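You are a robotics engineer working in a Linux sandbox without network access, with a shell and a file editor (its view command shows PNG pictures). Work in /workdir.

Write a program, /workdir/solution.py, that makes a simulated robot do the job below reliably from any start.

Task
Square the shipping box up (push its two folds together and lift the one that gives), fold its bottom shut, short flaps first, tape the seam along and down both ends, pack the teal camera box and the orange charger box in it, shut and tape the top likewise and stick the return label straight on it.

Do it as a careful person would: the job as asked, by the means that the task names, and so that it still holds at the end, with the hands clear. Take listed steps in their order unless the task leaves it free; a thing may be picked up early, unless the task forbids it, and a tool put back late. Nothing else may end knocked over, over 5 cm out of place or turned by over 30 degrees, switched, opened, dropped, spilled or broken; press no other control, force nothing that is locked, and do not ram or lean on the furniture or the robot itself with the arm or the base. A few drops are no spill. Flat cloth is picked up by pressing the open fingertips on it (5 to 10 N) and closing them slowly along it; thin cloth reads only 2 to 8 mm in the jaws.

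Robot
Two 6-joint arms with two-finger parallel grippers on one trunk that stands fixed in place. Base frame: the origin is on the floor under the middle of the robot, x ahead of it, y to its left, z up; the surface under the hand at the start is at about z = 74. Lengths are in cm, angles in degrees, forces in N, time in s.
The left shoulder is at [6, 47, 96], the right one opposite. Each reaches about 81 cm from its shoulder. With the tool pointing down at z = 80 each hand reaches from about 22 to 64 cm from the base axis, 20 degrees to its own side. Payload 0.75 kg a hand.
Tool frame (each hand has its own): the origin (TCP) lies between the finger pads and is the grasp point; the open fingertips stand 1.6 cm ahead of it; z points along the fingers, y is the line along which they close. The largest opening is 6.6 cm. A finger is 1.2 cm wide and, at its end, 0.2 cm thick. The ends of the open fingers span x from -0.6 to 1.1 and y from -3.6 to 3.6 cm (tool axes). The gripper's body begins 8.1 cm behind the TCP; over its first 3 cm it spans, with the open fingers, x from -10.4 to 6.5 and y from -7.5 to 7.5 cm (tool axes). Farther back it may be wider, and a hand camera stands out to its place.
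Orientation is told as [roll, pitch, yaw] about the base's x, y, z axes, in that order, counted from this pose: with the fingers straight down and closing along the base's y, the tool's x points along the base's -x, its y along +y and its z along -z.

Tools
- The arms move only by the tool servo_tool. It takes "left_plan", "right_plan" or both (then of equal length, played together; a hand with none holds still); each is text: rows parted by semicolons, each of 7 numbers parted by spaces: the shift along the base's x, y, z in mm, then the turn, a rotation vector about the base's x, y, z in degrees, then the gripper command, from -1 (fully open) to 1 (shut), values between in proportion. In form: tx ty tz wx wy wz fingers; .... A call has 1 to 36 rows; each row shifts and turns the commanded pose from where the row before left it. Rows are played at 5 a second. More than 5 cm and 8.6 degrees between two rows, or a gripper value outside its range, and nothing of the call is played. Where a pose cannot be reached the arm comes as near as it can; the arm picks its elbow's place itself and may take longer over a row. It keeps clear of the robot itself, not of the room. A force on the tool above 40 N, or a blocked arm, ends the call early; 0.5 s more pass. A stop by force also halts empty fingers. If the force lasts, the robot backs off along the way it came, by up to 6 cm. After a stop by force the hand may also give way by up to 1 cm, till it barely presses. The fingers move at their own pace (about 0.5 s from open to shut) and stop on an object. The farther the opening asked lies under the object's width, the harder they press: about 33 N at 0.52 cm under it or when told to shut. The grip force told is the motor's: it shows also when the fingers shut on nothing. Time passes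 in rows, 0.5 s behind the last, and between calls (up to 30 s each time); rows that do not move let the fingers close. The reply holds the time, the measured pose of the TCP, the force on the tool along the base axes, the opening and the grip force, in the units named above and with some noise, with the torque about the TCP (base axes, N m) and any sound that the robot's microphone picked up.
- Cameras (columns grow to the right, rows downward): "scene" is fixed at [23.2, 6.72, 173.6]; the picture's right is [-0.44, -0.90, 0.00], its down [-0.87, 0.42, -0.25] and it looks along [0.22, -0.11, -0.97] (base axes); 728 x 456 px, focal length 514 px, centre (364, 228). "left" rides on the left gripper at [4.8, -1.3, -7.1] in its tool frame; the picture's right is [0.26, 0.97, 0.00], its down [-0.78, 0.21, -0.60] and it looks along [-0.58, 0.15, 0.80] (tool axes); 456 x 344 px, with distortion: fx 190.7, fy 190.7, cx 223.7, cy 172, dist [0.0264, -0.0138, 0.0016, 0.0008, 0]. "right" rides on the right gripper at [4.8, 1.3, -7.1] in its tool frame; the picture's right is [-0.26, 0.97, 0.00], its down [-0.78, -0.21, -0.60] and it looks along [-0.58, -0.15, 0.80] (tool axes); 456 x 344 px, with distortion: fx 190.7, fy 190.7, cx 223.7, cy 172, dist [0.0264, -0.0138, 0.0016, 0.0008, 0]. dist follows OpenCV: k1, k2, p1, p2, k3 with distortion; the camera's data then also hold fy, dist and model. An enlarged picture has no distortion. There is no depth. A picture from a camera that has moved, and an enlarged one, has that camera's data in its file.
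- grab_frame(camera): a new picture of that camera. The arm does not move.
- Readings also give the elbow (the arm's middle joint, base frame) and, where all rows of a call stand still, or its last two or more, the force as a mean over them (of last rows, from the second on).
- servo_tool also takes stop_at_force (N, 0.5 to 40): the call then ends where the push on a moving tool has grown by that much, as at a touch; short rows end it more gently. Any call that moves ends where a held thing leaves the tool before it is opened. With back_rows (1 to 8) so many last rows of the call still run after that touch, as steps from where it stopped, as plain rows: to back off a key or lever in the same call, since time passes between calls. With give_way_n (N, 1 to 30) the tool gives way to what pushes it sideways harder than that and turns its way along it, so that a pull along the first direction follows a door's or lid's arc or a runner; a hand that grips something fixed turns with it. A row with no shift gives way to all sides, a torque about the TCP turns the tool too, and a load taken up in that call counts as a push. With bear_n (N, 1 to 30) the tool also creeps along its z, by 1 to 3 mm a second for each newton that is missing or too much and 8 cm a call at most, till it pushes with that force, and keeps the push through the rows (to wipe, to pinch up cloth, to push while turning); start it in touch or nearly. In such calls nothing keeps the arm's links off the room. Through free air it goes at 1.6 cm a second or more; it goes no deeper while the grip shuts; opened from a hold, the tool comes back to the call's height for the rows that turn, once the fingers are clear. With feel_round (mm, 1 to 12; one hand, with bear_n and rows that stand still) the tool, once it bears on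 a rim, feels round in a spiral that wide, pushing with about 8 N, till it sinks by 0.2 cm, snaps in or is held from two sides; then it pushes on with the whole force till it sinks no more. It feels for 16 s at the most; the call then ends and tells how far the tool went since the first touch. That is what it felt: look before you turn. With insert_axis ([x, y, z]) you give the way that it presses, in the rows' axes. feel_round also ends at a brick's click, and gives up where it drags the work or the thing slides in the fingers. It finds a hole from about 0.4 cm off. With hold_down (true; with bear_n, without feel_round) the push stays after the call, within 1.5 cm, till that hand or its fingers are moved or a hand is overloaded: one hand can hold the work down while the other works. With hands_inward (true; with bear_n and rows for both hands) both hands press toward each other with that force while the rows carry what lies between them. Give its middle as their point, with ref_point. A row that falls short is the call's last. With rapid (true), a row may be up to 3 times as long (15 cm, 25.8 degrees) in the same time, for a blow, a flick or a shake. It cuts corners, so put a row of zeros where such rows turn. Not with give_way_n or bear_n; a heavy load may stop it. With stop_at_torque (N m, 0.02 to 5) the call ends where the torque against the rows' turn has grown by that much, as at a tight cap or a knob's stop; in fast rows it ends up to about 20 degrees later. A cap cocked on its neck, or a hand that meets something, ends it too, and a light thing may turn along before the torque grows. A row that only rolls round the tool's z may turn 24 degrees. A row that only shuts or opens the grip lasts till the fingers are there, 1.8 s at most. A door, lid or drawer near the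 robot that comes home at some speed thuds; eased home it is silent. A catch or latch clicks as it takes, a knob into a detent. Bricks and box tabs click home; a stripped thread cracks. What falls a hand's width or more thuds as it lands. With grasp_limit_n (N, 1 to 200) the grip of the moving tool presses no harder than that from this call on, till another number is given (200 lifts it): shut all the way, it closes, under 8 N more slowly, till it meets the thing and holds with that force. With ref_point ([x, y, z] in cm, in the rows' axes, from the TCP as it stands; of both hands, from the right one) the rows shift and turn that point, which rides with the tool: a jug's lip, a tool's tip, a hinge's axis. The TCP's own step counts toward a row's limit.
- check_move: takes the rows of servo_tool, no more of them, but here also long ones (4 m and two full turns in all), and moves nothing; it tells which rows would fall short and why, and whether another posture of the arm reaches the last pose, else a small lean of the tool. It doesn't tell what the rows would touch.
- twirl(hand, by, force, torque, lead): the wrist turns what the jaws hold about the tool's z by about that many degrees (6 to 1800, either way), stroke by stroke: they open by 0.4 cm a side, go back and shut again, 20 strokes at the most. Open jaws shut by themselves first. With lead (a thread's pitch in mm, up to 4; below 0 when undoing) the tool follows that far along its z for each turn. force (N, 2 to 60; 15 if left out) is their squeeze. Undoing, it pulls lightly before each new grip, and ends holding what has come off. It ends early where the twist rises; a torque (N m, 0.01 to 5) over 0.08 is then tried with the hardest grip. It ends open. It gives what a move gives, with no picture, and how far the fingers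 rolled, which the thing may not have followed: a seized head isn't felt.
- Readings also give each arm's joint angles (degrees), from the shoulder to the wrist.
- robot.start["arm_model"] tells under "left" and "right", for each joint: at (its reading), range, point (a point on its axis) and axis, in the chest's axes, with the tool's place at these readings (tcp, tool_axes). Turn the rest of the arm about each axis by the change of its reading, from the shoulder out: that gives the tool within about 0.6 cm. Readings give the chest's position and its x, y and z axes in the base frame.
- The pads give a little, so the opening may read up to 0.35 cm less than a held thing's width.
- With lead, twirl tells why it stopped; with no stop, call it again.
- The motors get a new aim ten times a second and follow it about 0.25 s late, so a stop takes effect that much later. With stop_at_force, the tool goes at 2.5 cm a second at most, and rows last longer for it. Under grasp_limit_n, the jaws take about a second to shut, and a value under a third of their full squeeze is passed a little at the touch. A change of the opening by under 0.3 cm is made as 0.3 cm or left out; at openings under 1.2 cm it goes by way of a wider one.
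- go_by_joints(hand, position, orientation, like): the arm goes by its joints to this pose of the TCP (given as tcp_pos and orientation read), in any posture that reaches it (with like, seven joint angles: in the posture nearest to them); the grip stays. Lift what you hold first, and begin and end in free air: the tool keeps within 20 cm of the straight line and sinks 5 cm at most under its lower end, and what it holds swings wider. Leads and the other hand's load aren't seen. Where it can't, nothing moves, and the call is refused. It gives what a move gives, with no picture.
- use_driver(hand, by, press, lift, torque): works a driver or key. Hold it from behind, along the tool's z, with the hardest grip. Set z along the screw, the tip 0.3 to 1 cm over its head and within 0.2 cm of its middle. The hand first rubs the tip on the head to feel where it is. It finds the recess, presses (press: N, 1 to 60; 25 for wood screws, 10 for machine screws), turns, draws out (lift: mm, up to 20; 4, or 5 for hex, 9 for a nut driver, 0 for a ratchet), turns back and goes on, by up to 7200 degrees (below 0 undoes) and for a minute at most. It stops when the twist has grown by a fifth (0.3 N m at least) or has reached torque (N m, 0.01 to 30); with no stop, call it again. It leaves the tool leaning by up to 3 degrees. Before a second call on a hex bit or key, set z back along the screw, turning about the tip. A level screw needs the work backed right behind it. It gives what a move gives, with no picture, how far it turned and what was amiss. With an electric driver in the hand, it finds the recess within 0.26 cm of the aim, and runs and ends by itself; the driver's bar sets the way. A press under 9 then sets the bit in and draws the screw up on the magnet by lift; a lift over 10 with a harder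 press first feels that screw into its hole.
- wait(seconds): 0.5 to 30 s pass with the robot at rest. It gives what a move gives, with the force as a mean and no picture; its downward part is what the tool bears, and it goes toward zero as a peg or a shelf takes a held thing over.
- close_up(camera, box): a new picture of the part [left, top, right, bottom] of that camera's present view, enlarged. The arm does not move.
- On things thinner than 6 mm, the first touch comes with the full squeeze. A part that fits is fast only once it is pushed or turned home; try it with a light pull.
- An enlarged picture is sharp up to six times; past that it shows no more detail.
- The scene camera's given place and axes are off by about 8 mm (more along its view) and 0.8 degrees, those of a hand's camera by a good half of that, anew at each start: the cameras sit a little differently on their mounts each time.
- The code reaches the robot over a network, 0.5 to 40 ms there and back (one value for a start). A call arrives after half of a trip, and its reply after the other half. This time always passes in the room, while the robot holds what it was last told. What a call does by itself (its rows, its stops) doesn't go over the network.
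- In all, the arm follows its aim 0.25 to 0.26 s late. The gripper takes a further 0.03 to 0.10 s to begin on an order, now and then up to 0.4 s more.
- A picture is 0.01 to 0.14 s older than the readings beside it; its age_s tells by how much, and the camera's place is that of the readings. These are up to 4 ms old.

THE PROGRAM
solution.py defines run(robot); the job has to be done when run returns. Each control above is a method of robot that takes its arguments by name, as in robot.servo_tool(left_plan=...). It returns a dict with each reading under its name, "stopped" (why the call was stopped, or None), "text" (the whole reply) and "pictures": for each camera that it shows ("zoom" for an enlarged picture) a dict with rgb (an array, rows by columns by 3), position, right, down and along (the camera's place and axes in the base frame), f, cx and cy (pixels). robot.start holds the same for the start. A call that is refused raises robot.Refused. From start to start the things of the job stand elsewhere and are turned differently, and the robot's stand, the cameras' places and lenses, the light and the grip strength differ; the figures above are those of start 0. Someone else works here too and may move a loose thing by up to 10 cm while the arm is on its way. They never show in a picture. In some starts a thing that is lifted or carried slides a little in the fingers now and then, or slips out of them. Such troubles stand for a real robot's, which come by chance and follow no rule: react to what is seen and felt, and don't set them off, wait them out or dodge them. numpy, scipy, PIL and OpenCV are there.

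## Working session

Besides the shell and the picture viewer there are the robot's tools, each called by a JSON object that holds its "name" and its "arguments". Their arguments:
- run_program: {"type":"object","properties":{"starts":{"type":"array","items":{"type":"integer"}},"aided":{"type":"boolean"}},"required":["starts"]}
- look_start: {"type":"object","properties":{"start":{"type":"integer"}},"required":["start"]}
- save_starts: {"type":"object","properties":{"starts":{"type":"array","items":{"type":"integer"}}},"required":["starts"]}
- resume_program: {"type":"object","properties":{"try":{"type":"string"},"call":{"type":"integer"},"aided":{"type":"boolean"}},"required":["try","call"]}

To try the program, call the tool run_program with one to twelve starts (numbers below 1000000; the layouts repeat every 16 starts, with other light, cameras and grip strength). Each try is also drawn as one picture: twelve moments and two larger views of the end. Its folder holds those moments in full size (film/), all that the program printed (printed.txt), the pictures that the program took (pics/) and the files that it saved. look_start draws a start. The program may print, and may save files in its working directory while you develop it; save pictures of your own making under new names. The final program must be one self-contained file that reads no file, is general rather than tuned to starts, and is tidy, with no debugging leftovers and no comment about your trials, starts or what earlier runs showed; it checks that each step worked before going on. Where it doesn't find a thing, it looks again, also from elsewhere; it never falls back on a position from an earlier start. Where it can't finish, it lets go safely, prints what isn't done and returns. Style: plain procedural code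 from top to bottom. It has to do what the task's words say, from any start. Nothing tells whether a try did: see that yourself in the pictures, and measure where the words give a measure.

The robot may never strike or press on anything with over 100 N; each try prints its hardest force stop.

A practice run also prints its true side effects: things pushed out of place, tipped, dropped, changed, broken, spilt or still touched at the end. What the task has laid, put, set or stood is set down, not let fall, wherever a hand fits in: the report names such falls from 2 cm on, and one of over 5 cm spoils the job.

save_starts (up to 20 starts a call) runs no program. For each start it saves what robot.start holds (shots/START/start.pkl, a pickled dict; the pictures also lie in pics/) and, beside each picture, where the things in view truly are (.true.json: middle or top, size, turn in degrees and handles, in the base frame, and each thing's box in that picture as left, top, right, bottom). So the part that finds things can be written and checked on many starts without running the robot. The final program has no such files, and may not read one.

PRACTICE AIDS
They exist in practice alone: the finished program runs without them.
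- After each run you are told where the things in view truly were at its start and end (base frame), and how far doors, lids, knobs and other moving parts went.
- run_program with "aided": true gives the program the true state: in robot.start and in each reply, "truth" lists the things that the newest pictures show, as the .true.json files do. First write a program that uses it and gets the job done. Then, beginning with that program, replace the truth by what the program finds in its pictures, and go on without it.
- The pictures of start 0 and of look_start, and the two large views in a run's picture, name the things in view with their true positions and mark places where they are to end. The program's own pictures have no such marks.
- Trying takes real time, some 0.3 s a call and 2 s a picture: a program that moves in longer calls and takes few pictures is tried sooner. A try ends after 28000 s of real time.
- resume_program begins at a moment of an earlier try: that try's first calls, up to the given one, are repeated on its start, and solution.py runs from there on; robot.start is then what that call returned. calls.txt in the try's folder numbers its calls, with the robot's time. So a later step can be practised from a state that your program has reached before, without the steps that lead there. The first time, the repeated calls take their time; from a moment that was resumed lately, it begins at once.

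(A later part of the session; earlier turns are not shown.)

```bash
cd /workdir && cat dev/job.py && cat final.py && cat dev/head.py
```

```text
FLAT_HEADINGS = (96, 90, 84)


# ---------------------------------------------------------------- places for the work

def room_for(wish, yaws, clear, borne, wrists=()):
    """The box's place and heading, near those wished for, at which there is room for a piece of work.

    Given in the box's axes are points that have to stay clear, to lie on the table, and to be reached by the left wrist."""
    places = np.append(wish, S['table']) + grid(14, .5)

    def costs(yaw):
        at = lambda points: places[:, None] + np.reshape(points, (-1, 3)) @ [heading(yaw), heading(yaw - 90), Z]
        x, y, z = np.moveaxis(at(clear) - S['table'] * Z, -1, 0)
        lacks = (x + 1 - S['foot'](y) - .7 * z, (2 - apart(at(clear), LABEL)) * (z < 9), (1.5 - apart(at(clear), GUN)) * (z < 7),
                 (21 - x) * (z < 10), S['near'] + 1 - at(borne)[..., 0], np.linalg.norm(at(wrists) - S['shoulder']['left'], axis=-1) - 57)
        return np.linalg.norm(places[:, :2] - wish, axis=1) + .3 * abs(yaw - yaws[0]) + 6 * sum(lack.max(1, initial=0) for lack in lacks)
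    yaw = min(yaws, key=lambda yaw: costs(yaw).min())
    return places[costs(yaw).argmin()], yaw


def flat_room(wish, yaws, wedging):
    """Where the flat box has room for a finger to get under its flap, or for its folds to be pushed."""
    card = [(along, across, 0) for along in (11, 2, -8, -18, -27) for across in (0, 6.5, 13.1)]
    if wedging:
        return room_for(wish, yaws, card + [(-16, -21, 5)], [(-16, -14.3, 0)], [(12.9, 0, 17.7)])
    return room_for(wish, yaws, card + [(-30, 3, 0), (-31.5, 5, 4), (19, 5.5, 7), (19, 10, 8), (25, 1, 3), (-3, -19, 5)],
                    [(-16, -5, 0), (-8.3, -9, 0)], [(12.9, 0, 17.7), (10.1, -5.4, 17.1)])


def standing_room(wish, yaw, clear=(), wrists=(), borne=22.4):
    return room_for(wish, (yaw,), rectangle(22.4, 16.4, 0) + list(clear), rectangle(borne, 8, 0), wrists)


def folding_place():
    return standing_room((42, -6), 160, borne=17)


def taping_place():
    rim = S['box']['rim']
    return standing_room((42, -11) if rim > UPRIGHT else (44, -11.5), 174, clear=[(-24, 0, rim + 6), (21, 0, 0)])


def off_by(name, to, yaw):
    """How far a thing is from this pose, with 3 degrees counting as a centimetre."""
    return max(np.linalg.norm((S['at'][name][0] - to)[:2]), abs(wrap(S['at'][name][1] - yaw, 180)) / 3)


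# ---------------------------------------------------------------- the job

def make_room():
    """Set the small boxes aside where they are in the way of the work."""
    for name in sorted(SIZES, key=lambda name: -S['at'][name][0][1]):
        c, u, v = see_item(name)
        length, width, _ = SIZES[name]
        if c[1] - abs(u[1]) * length / 2 - abs(v[1]) * width / 2 < 22 or apart(c, LABEL) < 7:
            places = np.array([(x, y, S['table']) for x in np.arange(max(S['near'] + 5, 30), 52) for y in np.arange(28, 40)])
            spots = places[:, None] + rectangle(width, length, 0)
            room = np.minimum.reduce([apart(spots, TEAL if name == ORANGE else ORANGE).min(1) - 3, apart(spots, LABEL).min(1) - 5,
                                      S['far left'] - places[:, 1] - 7])
            to = places[np.argmin(np.linalg.norm(places[:, :2] - [36, 28], axis=1) + .3 * np.linalg.norm(places - c, axis=1)
                                  - 8 * np.minimum(room, 0))]
            set_aside(name, to, 90)
            see_item(name)
            expect(off_by(name, to, 90) < 4, 'the %s is not where it was to be set' % name)
    see_box()


def slide_flat(to, yaw, stay=False):
    """Slide the flat box to this place; with stay, the left hand goes on holding it there."""
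    for near in (1.8, 2.2, 3):
        pinned = drag_flat(to, yaw) and stay
        if pinned:
            see_box(free=('right',))
            if off_by(BOX, to, yaw) < near:
                return
        let_go()
        see_box()
        if not stay and off_by(BOX, to, yaw) < near:
            return
    raise Amiss('the flat box does not slide to its place')


def loosen_creases():
    """Slide the flat box to where both hands can work on it, and bend a flap up to lift its upper wall by."""
    if long_flaps()['left'] > -55:
        to, yaw = flat_room((43.5, -3), FLAT_HEADINGS, False)
        slide_flat(*flat_room(to[:2], (yaw, *FLAT_HEADINGS, 102, 108), True), stay=True)
        bend_back_flap()
        see_box()
    expect(long_flaps()['left'] <= -55, 'the flap does not stand up')


def square_up():
    for _ in range(4):
        if S['box']['wall'] < 20:
            c, yaw = S['at'][BOX]
            to, yaw = flat_room(c[:2], (np.clip(yaw, 84, 98), *FLAT_HEADINGS), False)
            if off_by(BOX, to, yaw) > (2 if S['box']['wall'] < 7 else 4):
                slide_flat(to, yaw)
        if S['box']['wall'] < 7:
            crack_walls()
            see_box()
        if 7 <= S['box']['wall'] < 70:
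            push_folds()
            see_box()
    expect(70 <= S['box']['wall'] <= 110, 'the box is not square')


def stand_box():
    if not S['box']['rim']:
        stand_up(*standing_room((39, -6), 83))
        see_box()
    to, yaw = folding_place()
    if off_by(BOX, to, yaw) > 4:
        carry(to, yaw)
        see_box()
    expect(off_by(BOX, to, yaw) < 5, 'the box does not stand in its place')


def fold_bottom_short_flaps():
    near, far = S['box']['flaps'][1::2]
    if max(near, far) < 12 or near < 50 and far < 30 and off_by(BOX, *folding_place()) > 2:
        crease_short_flaps(*folding_place())
        see_box()
    if min(S['box']['flaps'][1::2]) < 86:
        fold_short_flaps(False)
        see_box()
    expect(min(S['box']['flaps'][1::2]) >= 86, 'a short flap has sprung up')


def tape():
    """With the left hand on the shut flaps, tape the seam; where the tape doesn't catch, take the gun anew and aim a little aside."""
    for aside in (0, 1.4, -1.4):
        see_box(free=('right',))
        expect(long_flaps()['right'] >= 70, 'the long flaps are not shut')
        ran = use_gun(lambda: tape_seam(aside))
        if ran is not None:
            break
    S['box'].update(flaps=CLOSED, taped=S['box']['taped'] or bool(ran))
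    move(left=[(None, None, None, FREE), (S['goal']['left'][0] + 4 * Z + 4 * frame()[2],)])
    if np.linalg.norm(S['strayed'][0]) > 3.5 or abs(S['strayed'][1]) > 20:
        use_gun(lambda: True)
    see_box()
    expect(S['box']['taped'], 'no tape shows on the seam')
    S['box']['passes'] += ran or 0
    expect(is_sealed(), 'the tape has not run all the way')


def seal_bottom():
    shut_bottom(*taping_place())
    tape()


def turn_upright():
    if S['box']['rim'] > UPRIGHT:
        clear = [(-8.5, 17, 4), (-8.5, 22, 4), (-2, 22, 5), (13, 0, 0)]
        turn_over(*room_for((38, -8), (178, 182), rectangle(22.4, 16.4, 0) + clear, rectangle(17, 8, 0), [(10.7, 8.2, 35.4)]))
        see_box()


def open_top():
    spread_long_flaps(*standing_room((S['near'] + 13, 1), 180, clear=[(15, 0, 0)], wrists=[(-1.1, 3.8, 24)]), -62)
    see_box()
    expect(max(long_flaps().values()) < -12, 'the long flaps stand in the way')


def pack_item(name, slot, height=0.):
    if not is_packed(name):
        pack(name, slot, height)
        see_box()
        expect(is_packed(name), 'the %s is not in the box' % name)


def pack_teal():
    pack_item(TEAL, 4.8)


def pack_orange():
    """Pack the orange box beside the teal one; on top of it, if that has come to lie so that it leaves no room."""
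    span = span_inside(TEAL)
    room = {slot: min(max(span[0] - slot, slot - span[1]), 3) if span else 3 for slot in (-1.1, -3.5, 4.8)}
    slot = max(room, key=room.get)
    pack_item(ORANGE, slot, HEIGHTS[TEAL] * (room[slot] < 2.3))


def seal_top():
    to, yaw = taping_place()
    if off_by(BOX, to, yaw) > 1.5 and max(long_flaps().values()) < 35:
        spread_long_flaps(to, yaw)
        see_box()
    shut_top()
    tape()


def put_label():
    see(LABEL, ('scene', 'left'), ('left',))
    if label_waits() is not False:
        stick_label(take_label())
    park(*HANDS)
    see_box()
    askew = label_on_box()
    expect(askew is not None, 'the label does not show on the box')
    if askew > 10:
        print('The label lies askew by %.0f degrees.' % askew)


JOB = ((survey, 'find the things'), (make_room, 'make room'), (loosen_creases, 'loosen the creases'), (square_up, 'square the box up'),
       (stand_box, 'stand it on end'), (fold_bottom_short_flaps, 'fold the short bottom flaps'), (seal_bottom, 'shut and tape the bottom'),
       (turn_upright, 'turn the box over'), (open_top, 'open the top'), (pack_teal, 'pack the teal camera box'),
       (pack_orange, 'pack the orange charger box'), (seal_top, 'shut and tape the top'), (put_label, 'stick the label on'))


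def attempt(step, times=4):
    """Try a step a few times, letting go and looking at the box anew after each trouble; tells whether it worked."""
    for tries in range(times):
        try:
            if tries:
                let_go()
                if step not in (survey, let_go):
                    see_box()
            step()
            return True
        except (Amiss, ValueError, cv2.error) as trouble:
            print('Trouble:', trouble)
    return False


def run(robot):
    begin(robot)
    for k, (step, _) in enumerate(JOB):
        if not attempt(step):
            print('Not done:', '; '.join(what for _, what in JOB[k:]))
            break
    attempt(let_go)
import ast,re
src=open('dev/head.py').read()+"\n\n".join(open(f'dev/{l}.py').read().rstrip('\n')+'\n' for l in 'core vision fit see steps job'.split())
src=re.sub(r'\n{4,}','\n\n\n',src)
open('solution.py','w').write(src); tree=ast.parse(src)
names=[n.id for n in ast.walk(tree) if isinstance(n,ast.Name) and isinstance(n.ctx,ast.Load)]
top=[n.name for n in tree.body if isinstance(n,(ast.FunctionDef,ast.ClassDef))]+[x.id for n in tree.body if isinstance(n,ast.Assign) for t in n.targets for x in ast.walk(t) if isinstance(x,ast.Name)]
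print('lines',src.count('\n'),'unused',[t for t in top if t not in names],'twice',{t for t in top if top.count(t)>1})
import builtins
for f in tree.body:
    if isinstance(f,ast.FunctionDef):
        st={n.id for n in ast.walk(f) if isinstance(n,ast.Name) and isinstance(n.ctx,ast.Store)}|{a.arg for n in ast.walk(f) if isinstance(n,ast.arguments) for a in n.args+n.kwonlyargs+[x for x in (n.vararg,n.kwarg) if x]}|{n.name for n in ast.walk(f) if isinstance(n,(ast.FunctionDef,ast.ExceptHandler)) and n is not f and n.name}
        ld={n.id for n in ast.walk(f) if isinstance(n,ast.Name) and isinstance(n.ctx,ast.Load)}
        if st-ld-{'_'}: print(' unused in',f.name,st-ld-{'_'})
        und=ld-st-set(top)-set(dir(builtins))-{'math','cv2','np','optimize','Rotation','ndimage'}
        if und: print(' UNDEFINED in',f.name,und)
print('imports unused',[m for m in ('math','cv2','np','optimize','Rotation','ndimage') if m not in names and re.search(r'import.*\b'+m,src)])
for i,l in enumerate(src.split('\n')):
    if len(l)>140: print(i+1,len(l),l.strip()[:60])
"""Square a flat shipping box up, shut and tape its bottom, pack two small boxes in it, shut and tape its top, and label it.

The arms are soft and their readings are off, so the program first calibrates them and the cameras on the leaflet at the
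back of the table. It finds the things by fitting their edges to the pictures, and looks again after each step.

Lengths are in cm, angles in degrees and forces in N, in the base frame. A thing's frame is its place c on the table, its
level axis u and the level axis v to the right of that. On the standing box, u runs along the seam toward the robot.
"""
```

```bash
cd /workdir && sed -n 1,520p solution.py
```

```text
"""Square a flat shipping box up, shut and tape its bottom, pack two small boxes in it, shut and tape its top, and label it.

The arms are soft and their readings are off, so the program first calibrates them and the cameras on the leaflet at the
back of the table. It finds the things by fitting their edges to the pictures, and looks again after each step.

Lengths are in cm, angles in degrees and forces in N, in the base frame. A thing's frame is its place c on the table, its
level axis u and the level axis v to the right of that. On the standing box, u runs along the seam toward the robot.
"""
import math

import cv2
import numpy as np
from scipy import ndimage, optimize
from scipy.spatial.transform import Rotation

HANDS = ('left', 'right')
SIDE = {'left': 1, 'right': -1}
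X, Y, Z = np.eye(3)
DOWN = np.diag([-1., 1., -1.])
FREE = np.zeros(3)
EMPTY = (0., FREE, FREE)                    # a hand's load: its weight, its middle and the point that it pushes with
OPEN, SHUT = -1., 1.
TIP = 1.6                                   # fingertips ahead of the TCP
BULK = np.array([(-10.4, 0, -8.1), (-10.4, 0, -11.1), (6.5, 0, -8.1), (0, 7.5, -11.1), (0, -7.5, -11.1), (0, 0, -20)])    # the hand's outline
FINGERS = np.array([(x * (.7 + .2 * back), y * (3.6 + .4 * back), TIP - back) for x in (1, -1) for y in (1, -1) for back in range(10)])
OUTLINE = np.vstack([FINGERS, BULK, [(x, side * y, z) for x, y in ((-10.4, 2.5), (-6, 2.5), (-2, 7.5), (2, 7.5))
                                     for side in (1, -1) for z in (-8.1, -11.1)]])
UPPER, FORE, WRIST, CRANK = 30.585, 30., 20., 11.23
LOWEST = np.array([-175, -104, 2, -175, -105, -175.])
HIGHEST = np.array([175, 70, 178, 175, 126, 175.])
HOME = np.array([15., -19., 102.])                   # shoulder and elbow angles of an arm held high at its side
INWARD = np.array([48., -24., 100.])                 # and of one held high toward the middle
FRICTION = np.array([.2, .48, .48, .2, .24, .2])     # degrees that a moving joint trails its aim
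SAG = np.array([0, .02, .012, .02, .02, 0])          # degrees per cm of lever under gravity
GIVE = np.array([.5, .27, .21, .7, .45, 5.]) / 100     # degrees that a joint yields per N cm
S = {}                                      # what the program knows at the moment


class Amiss(Exception):
    """A step has not done what it should."""


# ---------------------------------------------------------------- geometry

def expect(good, trouble):
    if not good:
        raise Amiss(trouble)


def sin(a):
    return np.sin(np.radians(a))


def cos(a):
    return np.cos(np.radians(a))


def unit(v):
    return np.array(v, float) / np.linalg.norm(v)


def wrap(a, period=360.):
    return (a + period / 2) % period - period / 2


def heading(a):
    return np.array([cos(a), sin(a), 0.])


def bearing(v):
    return math.degrees(math.atan2(v[1], v[0]))


def turn(axis, degrees):
    x, y, z = unit(axis)
    k = np.array([[0, -z, y], [z, 0, -x], [-y, x, 0]])
    return np.eye(3) + sin(degrees) * k + (1 - cos(degrees)) * k @ k


def turn_between(a, b):
    return Rotation.from_matrix(b @ a.T).as_rotvec(degrees=True)


def between(a, b, part):
    return a[0] + (b[0] - a[0]) * part, Rotation.from_rotvec(turn_between(a[1], b[1]) * part, degrees=True).as_matrix() @ a[1]


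def tool(z, x=None, y=None):
    """Tool axes with the fingers along z, and the tool's x or y as near as can be to the one given."""
    z = unit(z)
    if x is None:
        x = np.cross(y, z)
    x = unit(x - z * (np.array(x) @ z))
    return np.column_stack([x, np.cross(z, x), z])


def at_tip(point, axes):
    return np.array(point, float) - TIP * axes[:, 2]


def gap(width):
    return 1 - 2 * width / 6.6


# ---------------------------------------------------------------- the arms' model

def chain(hand, q):
    """Joint points, joint axes, TCP and tool axes at these joint angles."""
    s = SIDE[hand]
    shoulder = S['shoulder'][hand]
    m = turn(Z, -s * q[0])
    axes = [-s * Z, m[:, 1], m[:, 1]]
    elbow = shoulder + UPPER * m @ [sin(q[1] + CRANK), 0, cos(q[1] + CRANK)]
    m = m @ turn(Y, q[1] + q[2])
    axes.append(-s * m[:, 2])
    wrist = elbow + FORE * m[:, 2]
    m = m @ turn(Z, -s * q[3])
    axes.append(m[:, 1])
    m = m @ turn(Y, q[4])
    axes.append(-s * m[:, 2])
    m = m @ turn(Z, -s * q[5])
    return np.array([shoulder, shoulder, elbow, wrist, wrist, wrist]), np.array(axes), wrist + WRIST * m[:, 2], m


def solve(hand, pos, axes, near=None):
    """Joint angles for a pose: the posture nearest to near, else both postures; None where it is out of reach."""
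    s = SIDE[hand]
    d = pos - WRIST * axes[:, 2] - S['shoulder'][hand]
    reach = np.linalg.norm(d)
    if not 5 < reach < UPPER + FORE - .1:
        return None
    slope = math.degrees(math.acos(d[2] / reach))
    q1 = slope - CRANK - math.degrees(math.acos((UPPER ** 2 + reach ** 2 - FORE ** 2) / (2 * UPPER * reach)))
    q2 = slope - q1 + math.degrees(math.acos((FORE ** 2 + reach ** 2 - UPPER ** 2) / (2 * FORE * reach)))
    m = (turn(Z, bearing(d)) @ turn(Y, q1 + q2)).T @ axes
    q3, q4, q5 = -s * bearing(m[:, 2]), math.degrees(math.acos(np.clip(m[2, 2], -1, 1))), -s * bearing([-m[2, 0], m[2, 1]])
    both = np.array([[-s * bearing(d), q1, q2, q3, q4, q5], [-s * bearing(d), q1, q2, wrap(q3 + 180), -q4, wrap(q5 + 180)]])
    if near is None:
        return both
    both = near + wrap(both - near)
    return both[np.abs(both - near).sum(1).argmin()]


def slack(q):
    """How many degrees the joints stay from their ends."""
    return -99. if q is None else min((q - LOWEST).min(), (HIGHEST - q).min(), q[2] - 27)


def trace(hand, poses, q):
    """The least slack of the joints, and of the hand to the robot's own base, on the way through these poses from posture q."""
    least = slack(q)
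    for a, b in zip(poses, poses[1:]):
        count = 1 + int(max(np.linalg.norm(b[0] - a[0]) / 3, np.linalg.norm(turn_between(a[1], b[1])) / 8))
        for k in range(count):
            pos, axes = between(a, b, (k + 1) / count)
            q, last = solve(hand, pos, axes, q), q
            if q is None:
                return -99.
            if pos[0] < 40 and pos[2] < 92:
                pos, axes = chain(hand, q - S['offset'][hand])[2:]
            x, _, z = (pos + BULK @ axes.T).T
            least = min(least, slack(q), 45 - np.abs(q - last).max(), 6 * np.max([x - 18, z - 87.5, (x + .65 * z - 72.6) / 1.2], axis=0).min())
    return least


def posture(hand, poses):
    """The posture at the first of these poses from which the arm gets through them best, and its slack."""
    both = solve(hand, *poses[0][:2])
    if both is None:
        return None, -99.
    slacks = [trace(hand, poses, q) for q in both]
    best = np.argmax([min(least, 12) - .01 * np.abs(q - S['joints'][hand]).sum() for q, least in zip(both, slacks)])
    return both[best], slacks[best]


def leaning(hand, tip, axes, spare=3):
    """These tool axes, leant toward the shoulder as far as it takes to bring the fingertips to tip."""
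    about = np.cross(tip - S['shoulder'][hand], Z)
    for angle in range(0, 70, 2):
        leant = turn(about, angle) @ axes
        if posture(hand, [(at_tip(tip, leant), leant)])[1] > spare:
            return leant
    return axes


# ---------------------------------------------------------------- the readings

def call(name, **arguments):
    try:
        reply = getattr(S['robot'], name)(**arguments)
    except S['robot'].Refused as refusal:
        raise Amiss(refusal) from None
    if 'left_tcp_pos' in reply:
        S['now'] = reply
        S['heard'] += str(reply.get('heard') or '')
    return reply


def reading(hand, reply=None):
    """The TCP and the tool axes as they are read."""
    reply = reply or S['now']
    return (np.array(reply[hand + '_tcp_pos'], float),
            Rotation.from_euler('xyz', reply[hand + '_orientation'], degrees=True).as_matrix() @ DOWN)


def joints(hand):
    return np.delete(np.array(S['now'][hand + '_joint angles'], float), 2) + S['offset'][hand]


def pose(hand):
    """The TCP and the tool axes, put right by what is known of the joints' zero points."""
    q = joints(hand)
    (pos, axes), true, read = reading(hand), chain(hand, q)[2:], chain(hand, q - S['offset'][hand])[2:]
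    return pos + true[0] - read[0], true[1] @ read[1].T @ axes


def force(hand):
    return np.array(S['now'][hand + '_contact_force'], float)


def opening(hand):
    return S['now'][hand + '_width']


def resync(hand):
    """After a stop the commanded pose is the one that is read."""
    S['aim'][hand], S['goal'][hand], S['joints'][hand] = reading(hand), pose(hand), joints(hand)
    S['lead'][hand], S['push'][hand] = np.zeros(6), FREE


def begin(robot):
    start = robot.start
    S.update(robot=robot, now=start, heard='', held={}, aim={}, goal={}, joints={}, lead={}, push={}, grip=dict.fromkeys(HANDS, OPEN))
    S['first'] = {name: value for name, value in start.items() if name.startswith(HANDS)}
    S['shoulder'] = {hand: np.array(start['chest position']) + start['arm_model'][hand]['point'][1] for hand in HANDS}
    S['offset'] = dict.fromkeys(HANDS, np.zeros(6))
    S['load'] = dict.fromkeys(HANDS, EMPTY)
    S['cameras'] = start['pictures']
    S['mount'] = dict.fromkeys(S['cameras'], np.zeros(6))
    for hand in HANDS:
        resync(hand)


# ---------------------------------------------------------------- moving the soft arms

def aim_for(hand, pos, axes, push):
    """The command that brings a soft arm to this pose and makes it push there with this force."""
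    last = S['joints'][hand]
    q = solve(hand, pos, axes, last)
    if q is None:
        return pos, axes
    points, joint_axes, tcp, m = chain(hand, q)
    weight, middle, nose = S['load'][hand]
    own, load, levers = (np.cross(joint_axes, tcp + m @ at - points) for at in (FREE, middle, nose))
    change = q - last + .3 * GIVE * (levers @ (push - S['push'][hand]))
    S['joints'][hand], S['push'][hand] = q, push
    S['lead'][hand] = np.clip(S['lead'][hand] + 3 * change, -FRICTION, FRICTION)
    return chain(hand, q - S['offset'][hand] + S['lead'][hand] + SAG * own[:, 2] + GIVE * (levers @ push + weight * load[:, 2]))[2:]


def row_to(hand, pos, axes, grip, push):
    aim = aim_for(hand, pos, axes, push)
    shift, twist = aim[0] - S['aim'][hand][0], turn_between(S['aim'][hand][1], aim[1])
    part = min(1., 4.95 / max(np.linalg.norm(shift), 1e-9), 8.5 / max(np.linalg.norm(twist), 1e-9))
    S['aim'][hand] = (S['aim'][hand][0] + part * shift,
                      Rotation.from_rotvec(part * twist, degrees=True).as_matrix() @ S['aim'][hand][1])
    S['goal'][hand], S['grip'][hand] = (pos, axes), grip
    return ' '.join('%.3f' % v for v in (*(10 * part * shift), *(part * twist), grip))


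def move(step=3.5, twist=7., left=None, right=None, **options):
    """Take one hand or both through lists of (TCP, axes, grip, push); what is None or left out stays as it is."""
    ways = {hand: way for hand, way in zip(HANDS, (left, right)) if way}
    last = {hand: (*S['goal'][hand], S['grip'][hand], S['push'][hand]) for hand in ways}
    rows = []
    for i in range(max(len(way) for way in ways.values())):
        ends, count = {}, 1
        for hand, way in ways.items():
            given = (*way[min(i, len(way) - 1)], None, None, None)
            ends[hand] = [old if new is None else new for old, new in zip(last[hand], given)]
            count = max(count, np.linalg.norm(ends[hand][0] - last[hand][0]) / step,
                        np.linalg.norm(turn_between(last[hand][1], ends[hand][1])) / twist,
                        np.linalg.norm(ends[hand][3] - last[hand][3]) / 4)
        count = math.ceil(count - 1e-6)
        for k in range(1, count + 1):
            rows.append({hand: (*between(last[hand], end, k / count), end[2], last[hand][3] + (end[3] - last[hand][3]) * k / count)
                         for hand, end in ends.items()})
        last = ends
    for first in range(0, len(rows), 36):
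        reply = call('servo_tool', **{hand + '_plan': ';'.join(row_to(hand, *row[hand]) for row in rows[first:first + 36])
                                      for hand in ways}, **options)
        if reply['stopped'] or 'out of reach' in reply['text']:
            for hand in ways:
                resync(hand)
            if reply['stopped']:
                raise Amiss(reply['stopped'])
            break


def go(hand, pos=None, axes=None, grip=None, push=None, **options):
    move(**{hand: [(pos, axes, grip, push)]}, **options)


def shift(hand, by, **options):
    go(hand, S['goal'][hand][0] + by, **options)


def creep(hand, pos, way):
    """Take a short step to pos, allowing along this way for what the hand has been off its last goal."""
    go(hand, pos + way * np.clip(.8 * (S['goal'][hand][0] - pose(hand)[0]) @ way, -.3, .3), step=.4)


def touch(hand, way=-Z, reach=4., step=.25):
    """Feel along this way in short steps till the hand is held up; gives the TCP there."""
    behind, borne = [], []
    for _ in range(int(reach / step)):
        shift(hand, step * way)
        behind.append((S['goal'][hand][0] - pose(hand)[0]) @ way)
        borne.append(-force(hand) @ way)
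        hard = borne[-1] > 20 or len(borne) > 2 and borne[-1] > max(borne[-2] + 8, 13)
        if hard or behind[-1] - min(behind) > .25 and borne[-1] > max(min(borne) + 4, 10):
            shift(hand, -way * behind[-1])
            return S['goal'][hand][0]
    raise Amiss('the hand met nothing')


def set_grip(hand, grip, rows=3, **options):
    move(**{hand: [(None, None, grip)] * rows}, **options)


def pinch(hand, least, most, what):
    """Shut the fingers, and see that they hold something between so thin and so thick."""
    if S['grip'][hand] != SHUT:
        set_grip(hand, SHUT, 5)
    expect(least < opening(hand) < most, 'the fingers missed ' + what)


def trim(*hands):
    """Let the hands come to rest in free air, and take what they are off their goals for a drift of the commanded pose."""
    call('wait', seconds=.5)
    for hand in hands:
        (pos, axes), goal, aim = pose(hand), S['goal'][hand], S['aim'][hand]
        S['aim'][hand] = aim[0] + pos - goal[0], axes @ goal[1].T @ aim[1]


# ---------------------------------------------------------------- changing postures

def glide(**targets):
    """Take the arms to these joint angles, each joint turning evenly."""
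    count = max(math.ceil(np.abs(q - S['joints'][hand]).max() / 12) for hand, q in targets.items())
    ways = {hand: [chain(hand, S['joints'][hand] + (q - S['joints'][hand]) * (k + 1) / count)[2:] for k in range(count)]
            for hand, q in targets.items() if np.abs(q - S['joints'][hand]).max() > 1}
    if ways:
        move(**ways, step=4.5, twist=8)


def by_joints(hand, q):
    """Send the arm to these joint angles; tells whether it went."""
    like = q - S['offset'][hand]
    pos, axes = chain(hand, like)[2:]
    try:
        call('go_by_joints', hand=hand, position=pos.tolist(), like=np.insert(like, 2, 0).tolist(),
             orientation=Rotation.from_matrix(axes @ DOWN).as_euler('xyz', degrees=True).tolist())
    except Amiss:
        return False
    resync(hand)
    S['aim'][hand] = pos, axes
    return True


def swing(hand, q):
    """At the high place, turn the wrist to these angles; a flip is made by the joints, with the wrist nearly straight."""
    twist, bend, roll = S['joints'][hand][3:]
    if bend * q[4] < 0 or abs(twist - q[3]) > 100:
        zero = S['offset'][hand][4]
        glide(**{hand: np.append(HOME, (twist, zero + math.copysign(15, bend), roll))})
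        any(by_joints(hand, np.append(HOME, (q[3], zero + math.copysign(bent, q[4]), q[5]))) for bent in (12, 6, 20))
    glide(**{hand: np.append(HOME, q[3:])})


def parked(hand):
    return np.abs(S['joints'][hand][:3] - HOME).max() < 2


def park(*hands):
    glide(**{hand: np.append(HOME, S['joints'][hand][3:]) for hand in hands})


def ready(**ways):
    """By way of the high place at their sides, bring hands to the first of these poses, in the posture that suits the rest."""
    postures = {hand: posture(hand, way)[0] for hand, way in ways.items()}
    expect(all(q is not None for q in postures.values()), 'the work is out of reach')
    park(*ways)
    for hand, q in postures.items():
        swing(hand, q)
    glide(**postures)
    trim(*ways)


def let_go(*hands):
    """Set down what is held, draw the hands back and up from the work, and park them.

    What a hand has set down or lost is from then on expected under that hand."""
    hands, ways = hands or HANDS, {}
    for hand in hands:
        if hand in S['held']:
            if opening(hand) > 1:
                go(hand, push=FREE)
                touch(hand, reach=30, step=.7)
            name, S['load'][hand] = S['held'].pop(hand), EMPTY
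            S['at'][name] = np.append(pose(hand)[0][:2], S['table']), S['at'][name][1]
        if not parked(hand):
            (pos, axes), width = pose(hand), opening(hand)
            back = pos - 5 * axes[:, 2] + Z
            ways[hand] = [(pos, axes, gap(min(width + 1.5, 6.6)) if width > .1 else None, FREE)] * 3 + [(back,), (back + 7 * Z,)]
    if ways:
        move(**ways, step=1.5)
    park(*hands)


LEAFLET = np.array([72., -12., 87.])        # the back of the table, where the leaflet stands
FACING = np.array([-.81, 0, .59])
VIEWS = ((40, 12, 118, -165), (34, 44, 114, 75), (42, 42, 112, -105), (42, 0, 104, 30), (38, 8, 96, -150), (38, 16, 96, 0))


# ---------------------------------------------------------------- cameras

def turned(vector):
    return Rotation.from_rotvec(vector, degrees=True).as_matrix()


def camera_of(picture):
    return np.array(picture['position'], float), np.column_stack([picture['right'], picture['down'], picture['along']])


def placed(shot, offset, mount):
    """A camera's true place and axes, given the errors of its arm's joint readings and of its mount."""
    eye, axes = shot['told']
    eye, axes = eye + axes @ mount[:3], axes @ turned(mount[3:])
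    if shot['camera'] == 'scene':
        return eye, axes
    true, read = (chain(shot['camera'], shot['arms'][shot['camera']][0] + error)[2:] for error in (offset, 0))
    m = true[1] @ read[1].T
    return true[0] + m @ (eye - read[0]), m @ axes


def project(shot, points):
    """The pixels and the depths of these points."""
    d = (points - shot['eye']) @ shot['axes']
    return d[..., :2] / np.maximum(d[..., 2:], 1.) * shot['f'] + shot['middle'], d[..., 2]


def rays(shot, pixels):
    return np.column_stack([(pixels - shot['middle']) / shot['f'], np.ones(len(pixels))]) @ shot['axes'].T


def as_shot(camera, picture, told):
    shot = dict(camera=camera, told=told, rgb=picture['rgb'], f=picture['f'], middle=np.array([picture['cx'], picture['cy']]) - .5)
    shot['arms'] = {hand: (joints(hand) - S['offset'][hand], opening(hand)) for hand in HANDS}
    shot['eye'], shot['axes'] = placed(shot, S['offset'].get(camera), S['mount'][camera])
    return shot


def look(camera, point, radius):
    """An enlarged picture of what lies within radius of this point; None where the camera doesn't face it."""
    whole = S['cameras'][camera]
    eye, axes = camera_of(whole)
    if camera in HANDS:
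        (pos, m), (first_pos, first_m) = reading(camera), reading(camera, S['first'])
        eye, axes = pos + m @ first_m.T @ (eye - first_pos), m @ first_m.T @ axes
    pixel, depth = project(as_shot(camera, whole, (eye, axes)), point)
    size = np.array(whole['rgb'].shape[1::-1])
    if depth < 5 or (pixel < 0).any() or (pixel > size).any():
        return None
    half = size * np.clip(radius * whole['f'] / depth / size[1], 1 / 12, .5)
    pixel = np.clip(pixel, half, size - half)
    picture = call('close_up', camera=camera, box=[int(k) for k in np.round([*(pixel - half), *(pixel + half)])])['pictures']['zoom']
    return dict(as_shot(camera, picture, camera_of(picture)), scale=picture['f'] / depth)


def aimed(way, roll, aside=12):
    """Tool axes that put what lies this way into the part of the hand's picture that is clear of the fingers."""
    return turn(way, roll) @ tool(way, y=Z) @ turn(Y, aside)


def peer(hand, point, vantage=HOME):
    """From high up, turn a hand's camera toward this point."""
    park(hand)
    now = S['joints'][hand]
    wrist = chain(hand, np.append(vantage, now[3:]))[0][3]
    choices = [q for roll in range(0, 360, 20) for axes in [aimed(point - wrist, roll, 4)]
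               for q in solve(hand, wrist + WRIST * axes[:, 2], axes) if slack(q) > 8]
    q = min(choices, key=lambda q: np.abs(q - now).sum() + 100 * (q[4] * now[4] < 0 or abs(q[3] - now[3]) > 100))
    swing(hand, q)
    glide(**{hand: q})


# ---------------------------------------------------------------- calibration

def on_leaflet(shot, size=(880, 640), scale=10):
    """The picture in grey, the picture as if taken square to the leaflet, and the mapping from the second to the first."""
    across = unit(np.cross(Z, FACING))
    down = np.cross(across, FACING)
    lens = np.array([[shot['f'], 0, shot['middle'][0]], [0, shot['f'], shot['middle'][1]], [0, 0, 1]])
    corner = LEAFLET - (across * size[0] + down * size[1]) / 2 / scale
    mapping = lens @ shot['axes'].T @ np.column_stack([across / scale, down / scale, corner - shot['eye']])
    grey = cv2.cvtColor(shot['rgb'], cv2.COLOR_RGB2GRAY)
    return grey, cv2.warpPerspective(grey, mapping, size, flags=cv2.INTER_CUBIC | cv2.WARP_INVERSE_MAP), mapping


def detail(grey):
    smooth = cv2.GaussianBlur(grey.astype(np.float32), (0, 0), 1)
    fine = smooth - cv2.GaussianBlur(smooth, (0, 0), 6)
    return np.clip(128 + 50 * fine / np.sqrt(cv2.GaussianBlur(fine * fine, (0, 0), 10) + 20), 0, 255).astype(np.uint8)


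def match_leaflet(shots):
    """Find the same points of the leaflet in the pictures: gives the best picture and (other, its pixels, the other's)."""
    greys, flats, mappings = zip(*map(on_leaflet, shots))
    features = [cv2.SIFT_create(1500).detectAndCompute(flat, None) for flat in flats]
```

```bash
cd /workdir && for n in 24 162 575 1093 1174 1201 1321 1370 1414 1782; do sed -n "${n}p" solution.py; echo ---; done; grep -n "def label_on_box" -A28 solution.py; grep -n "tilt" solution.py
```

```text
BULK = np.array([(-10.4, 0, -8.1), (-10.4, 0, -11.1), (6.5, 0, -8.1), (0, 7.5, -11.1), (0, -7.5, -11.1), (0, 0, -20)])    # the hand's outline
---
            least = min(least, slack(q), 45 - np.abs(q - last).max(), 6 * np.max([x - 18, z - 87.5, (x + .65 * z - 72.6) / 1.2], axis=0).min())
---
        return np.array([project(shot, part)[0] - match[2] for shot, part, match in zip(seen[1:], np.split(points, len(matches)), matches)]), points
---
    shots = list(filter(None, [look(*view) for view in (('scene', left, 27), ('left', left, 29), ('scene', middle, 27), ('right', middle, 29))]))
---
    choices = [pressing('left', spot, toward, 40) for spot, toward in ((-u, -u), (-u, inward), (7 * u - 2 * v, inward), (9 * u - 9 * v, inward))]
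---
    slant = max(range(50, 21, -4), key=lambda slant: min(posture('right', [wedging(edge - 1.2 * v + up * Z, slant) for up in (6, -.4)])[1], 3))
---
        return [(hold - 7 * axes[:, 2] + 6 * Z - 8 * u, axes), (hold - 6 * axes[:, 2], axes)] + [rolled(axes, a, 1.) for a in range(0, 91, 10)]
---
        move(**{hand: [(*holding(hand, *place), OPEN, -squeeze * SIDE[hand] * frame()[2]) for place in places] for hand in HANDS}, **options)
---
    move(**{hand: [(*holding(hand, 1, 18), None, FREE), *[(None, None, gap(4))] * 3, holding(hand, 1, 18, 7)] for hand in HANDS}, step=1.5, twist=4)
---
    ways = {roll: [holding_label(tab - back * along + up * Z, along, 25, roll) for back, up in ((7, 8), (4, 0), (0, 0), (1, 4.5), (2, 10), (6, 16))]
---
1060:def label_on_box():
1061-    """By how many degrees the label is seen to lie askew on the box; None where it doesn't show there."""
1062-    c, u, v = frame()
1063-    middle, sheet = c - 4.2 * v, shaped(label_sheet(S['box']['rim'] + .2))
1064-    for shots in views(middle_of(BOX), RADIUS[BOX], CAMERAS, HANDS):
1065-        at, yaw, clear, _ = locate(shots, sheet, middle, bearing(u), 5, 35)
1066-        if clear > ENOUGH[LABEL] + .1:
1067-            return abs(yaw - bearing(u))
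1068-    return None
1069-
1070-
1071-def table_edge(shots, c, out):
1072-    """How far along this direction from the base axis the table is seen to reach, from c on."""
1073-    offsets = np.arange(2, 45, .3)
1074-    points = c + offsets[:, None, None] * out + np.arange(-20, 20.1)[:, None] * np.cross(out, Z)
1075-    woody = np.hstack([np.exp(-(((colours(shot, points) - table_shade(shot)) / [.7, .14, .1]) ** 2).sum(-1)) for shot in shots])
1076-    last = np.cumsum(np.nansum(woody - .3, axis=1) - .1).argmax()
1077-    step = np.nansum(woody[:-4] - woody[4:], axis=1) * (np.abs(offsets[2:-2] - offsets[last]) < 6)
1078-    return c @ out + offsets[step.argmax() + 2 if step.max() > 10 else last]
1079-
1080-
1081-def survey():
1082-    """Learn the cameras' and the arms' errors, and find the table, the flat box, the small boxes and the label."""
1083-    earlier = calibrate()
1084-    plane = np.linalg.lstsq(S['leaflet'] * [0, 1, 1] + X, S['leaflet'][:, 0], rcond=None)[0]
1085-    S.update(table=74., found=set(), strayed=(FREE, 0.), home=None, foot=np.poly1d([plane[1], plane[0] + 74 * plane[2]]))
1086-    S['box'] = dict(rim=None, wall=3.2, flaps=FLAT, taped=False, passes=0)
1087-    left, middle = np.array([46, 18, 74.]), np.array([45, -11, 74.])
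1088-    S['at'] = {BOX: (middle, 90), LABEL: (left + 12 * X, 0), TEAL: (left - 5 * X, 0), ORANGE: (left - 7 * X, 0),
571:        shift, swing_, tilt = errors[5, :3]
572:        normal = FACING + swing_ * Y + tilt * np.cross(Y, FACING)
1263:        tilt = 27 if a <= 90 else math.degrees(math.asin(.42 * sin(a)))
1264:        axes = tool(lean(u, tilt), x=side * np.cross(u, Z))
1265:        tip = corner + 2.5 * (axes[:, 2] if a < 90 - tilt else along) + 3.3 * (u * cos(tilt) + Z * sin(tilt))
1365:        across, tilt = heading(bearing(v) + wrap(yaw - bearing(u)) * part), np.interp(a, (0, 180), (13, -13))
1366:        axes = turn(across, a + 20) @ tool(-SIDE[hand] * across * cos(tilt) - Z * sin(tilt), x=Z)
1725:def holding_item(name, place, along, tilt, up=0., cant=0.):
1727:    pos = place + np.interp(tilt, (24, 44), (0, 2.2)) * along + (SIZES[name][2] - .3 + up) * Z
1728:    axes = turn(along, cant) @ tool(lean(-along, tilt), x=along)
1732:def move_item(name, tilts, lift, drop):
1733:    """Take a small box by its long sides, lift it so high, and set it down by the way that drop gives for the hand's tilt."""
1736:    ways = [[holding_item(name, place, side * along, tilt, up) for up in (9, 0, lift)] + drop(tilt) for tilt in tilts for side in (1, -1)]
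1755:    move_item(name, (14, 24, 34, 44), 10, lambda tilt: [holding_item(name, to, heading(yaw), tilt, up) for up in (10, 3, 0)])
1765:    move_item(name, (14,), 19, lambda tilt: way)
1770:def holding_label(tip, along, tilt, roll):
1771:    """The left hand's pose with its fingertips at tip on a label that leaves them toward along, sloping down by tilt."""
1772:    ahead = along * cos(tilt) - Z * sin(tilt)
1773:    normal = along * sin(tilt) + Z * cos(tilt)
1783:            + [holding_label(c + 2 * u - 4 * v + up * Z, -u, tilt, roll) for up, tilt in ((23, 25), (13, 40))] for roll in (1, -1)}
1799:    held = lambda s, up, tilt=40: holding_label(middle + s * u + up * Z, -u, tilt, roll)
```

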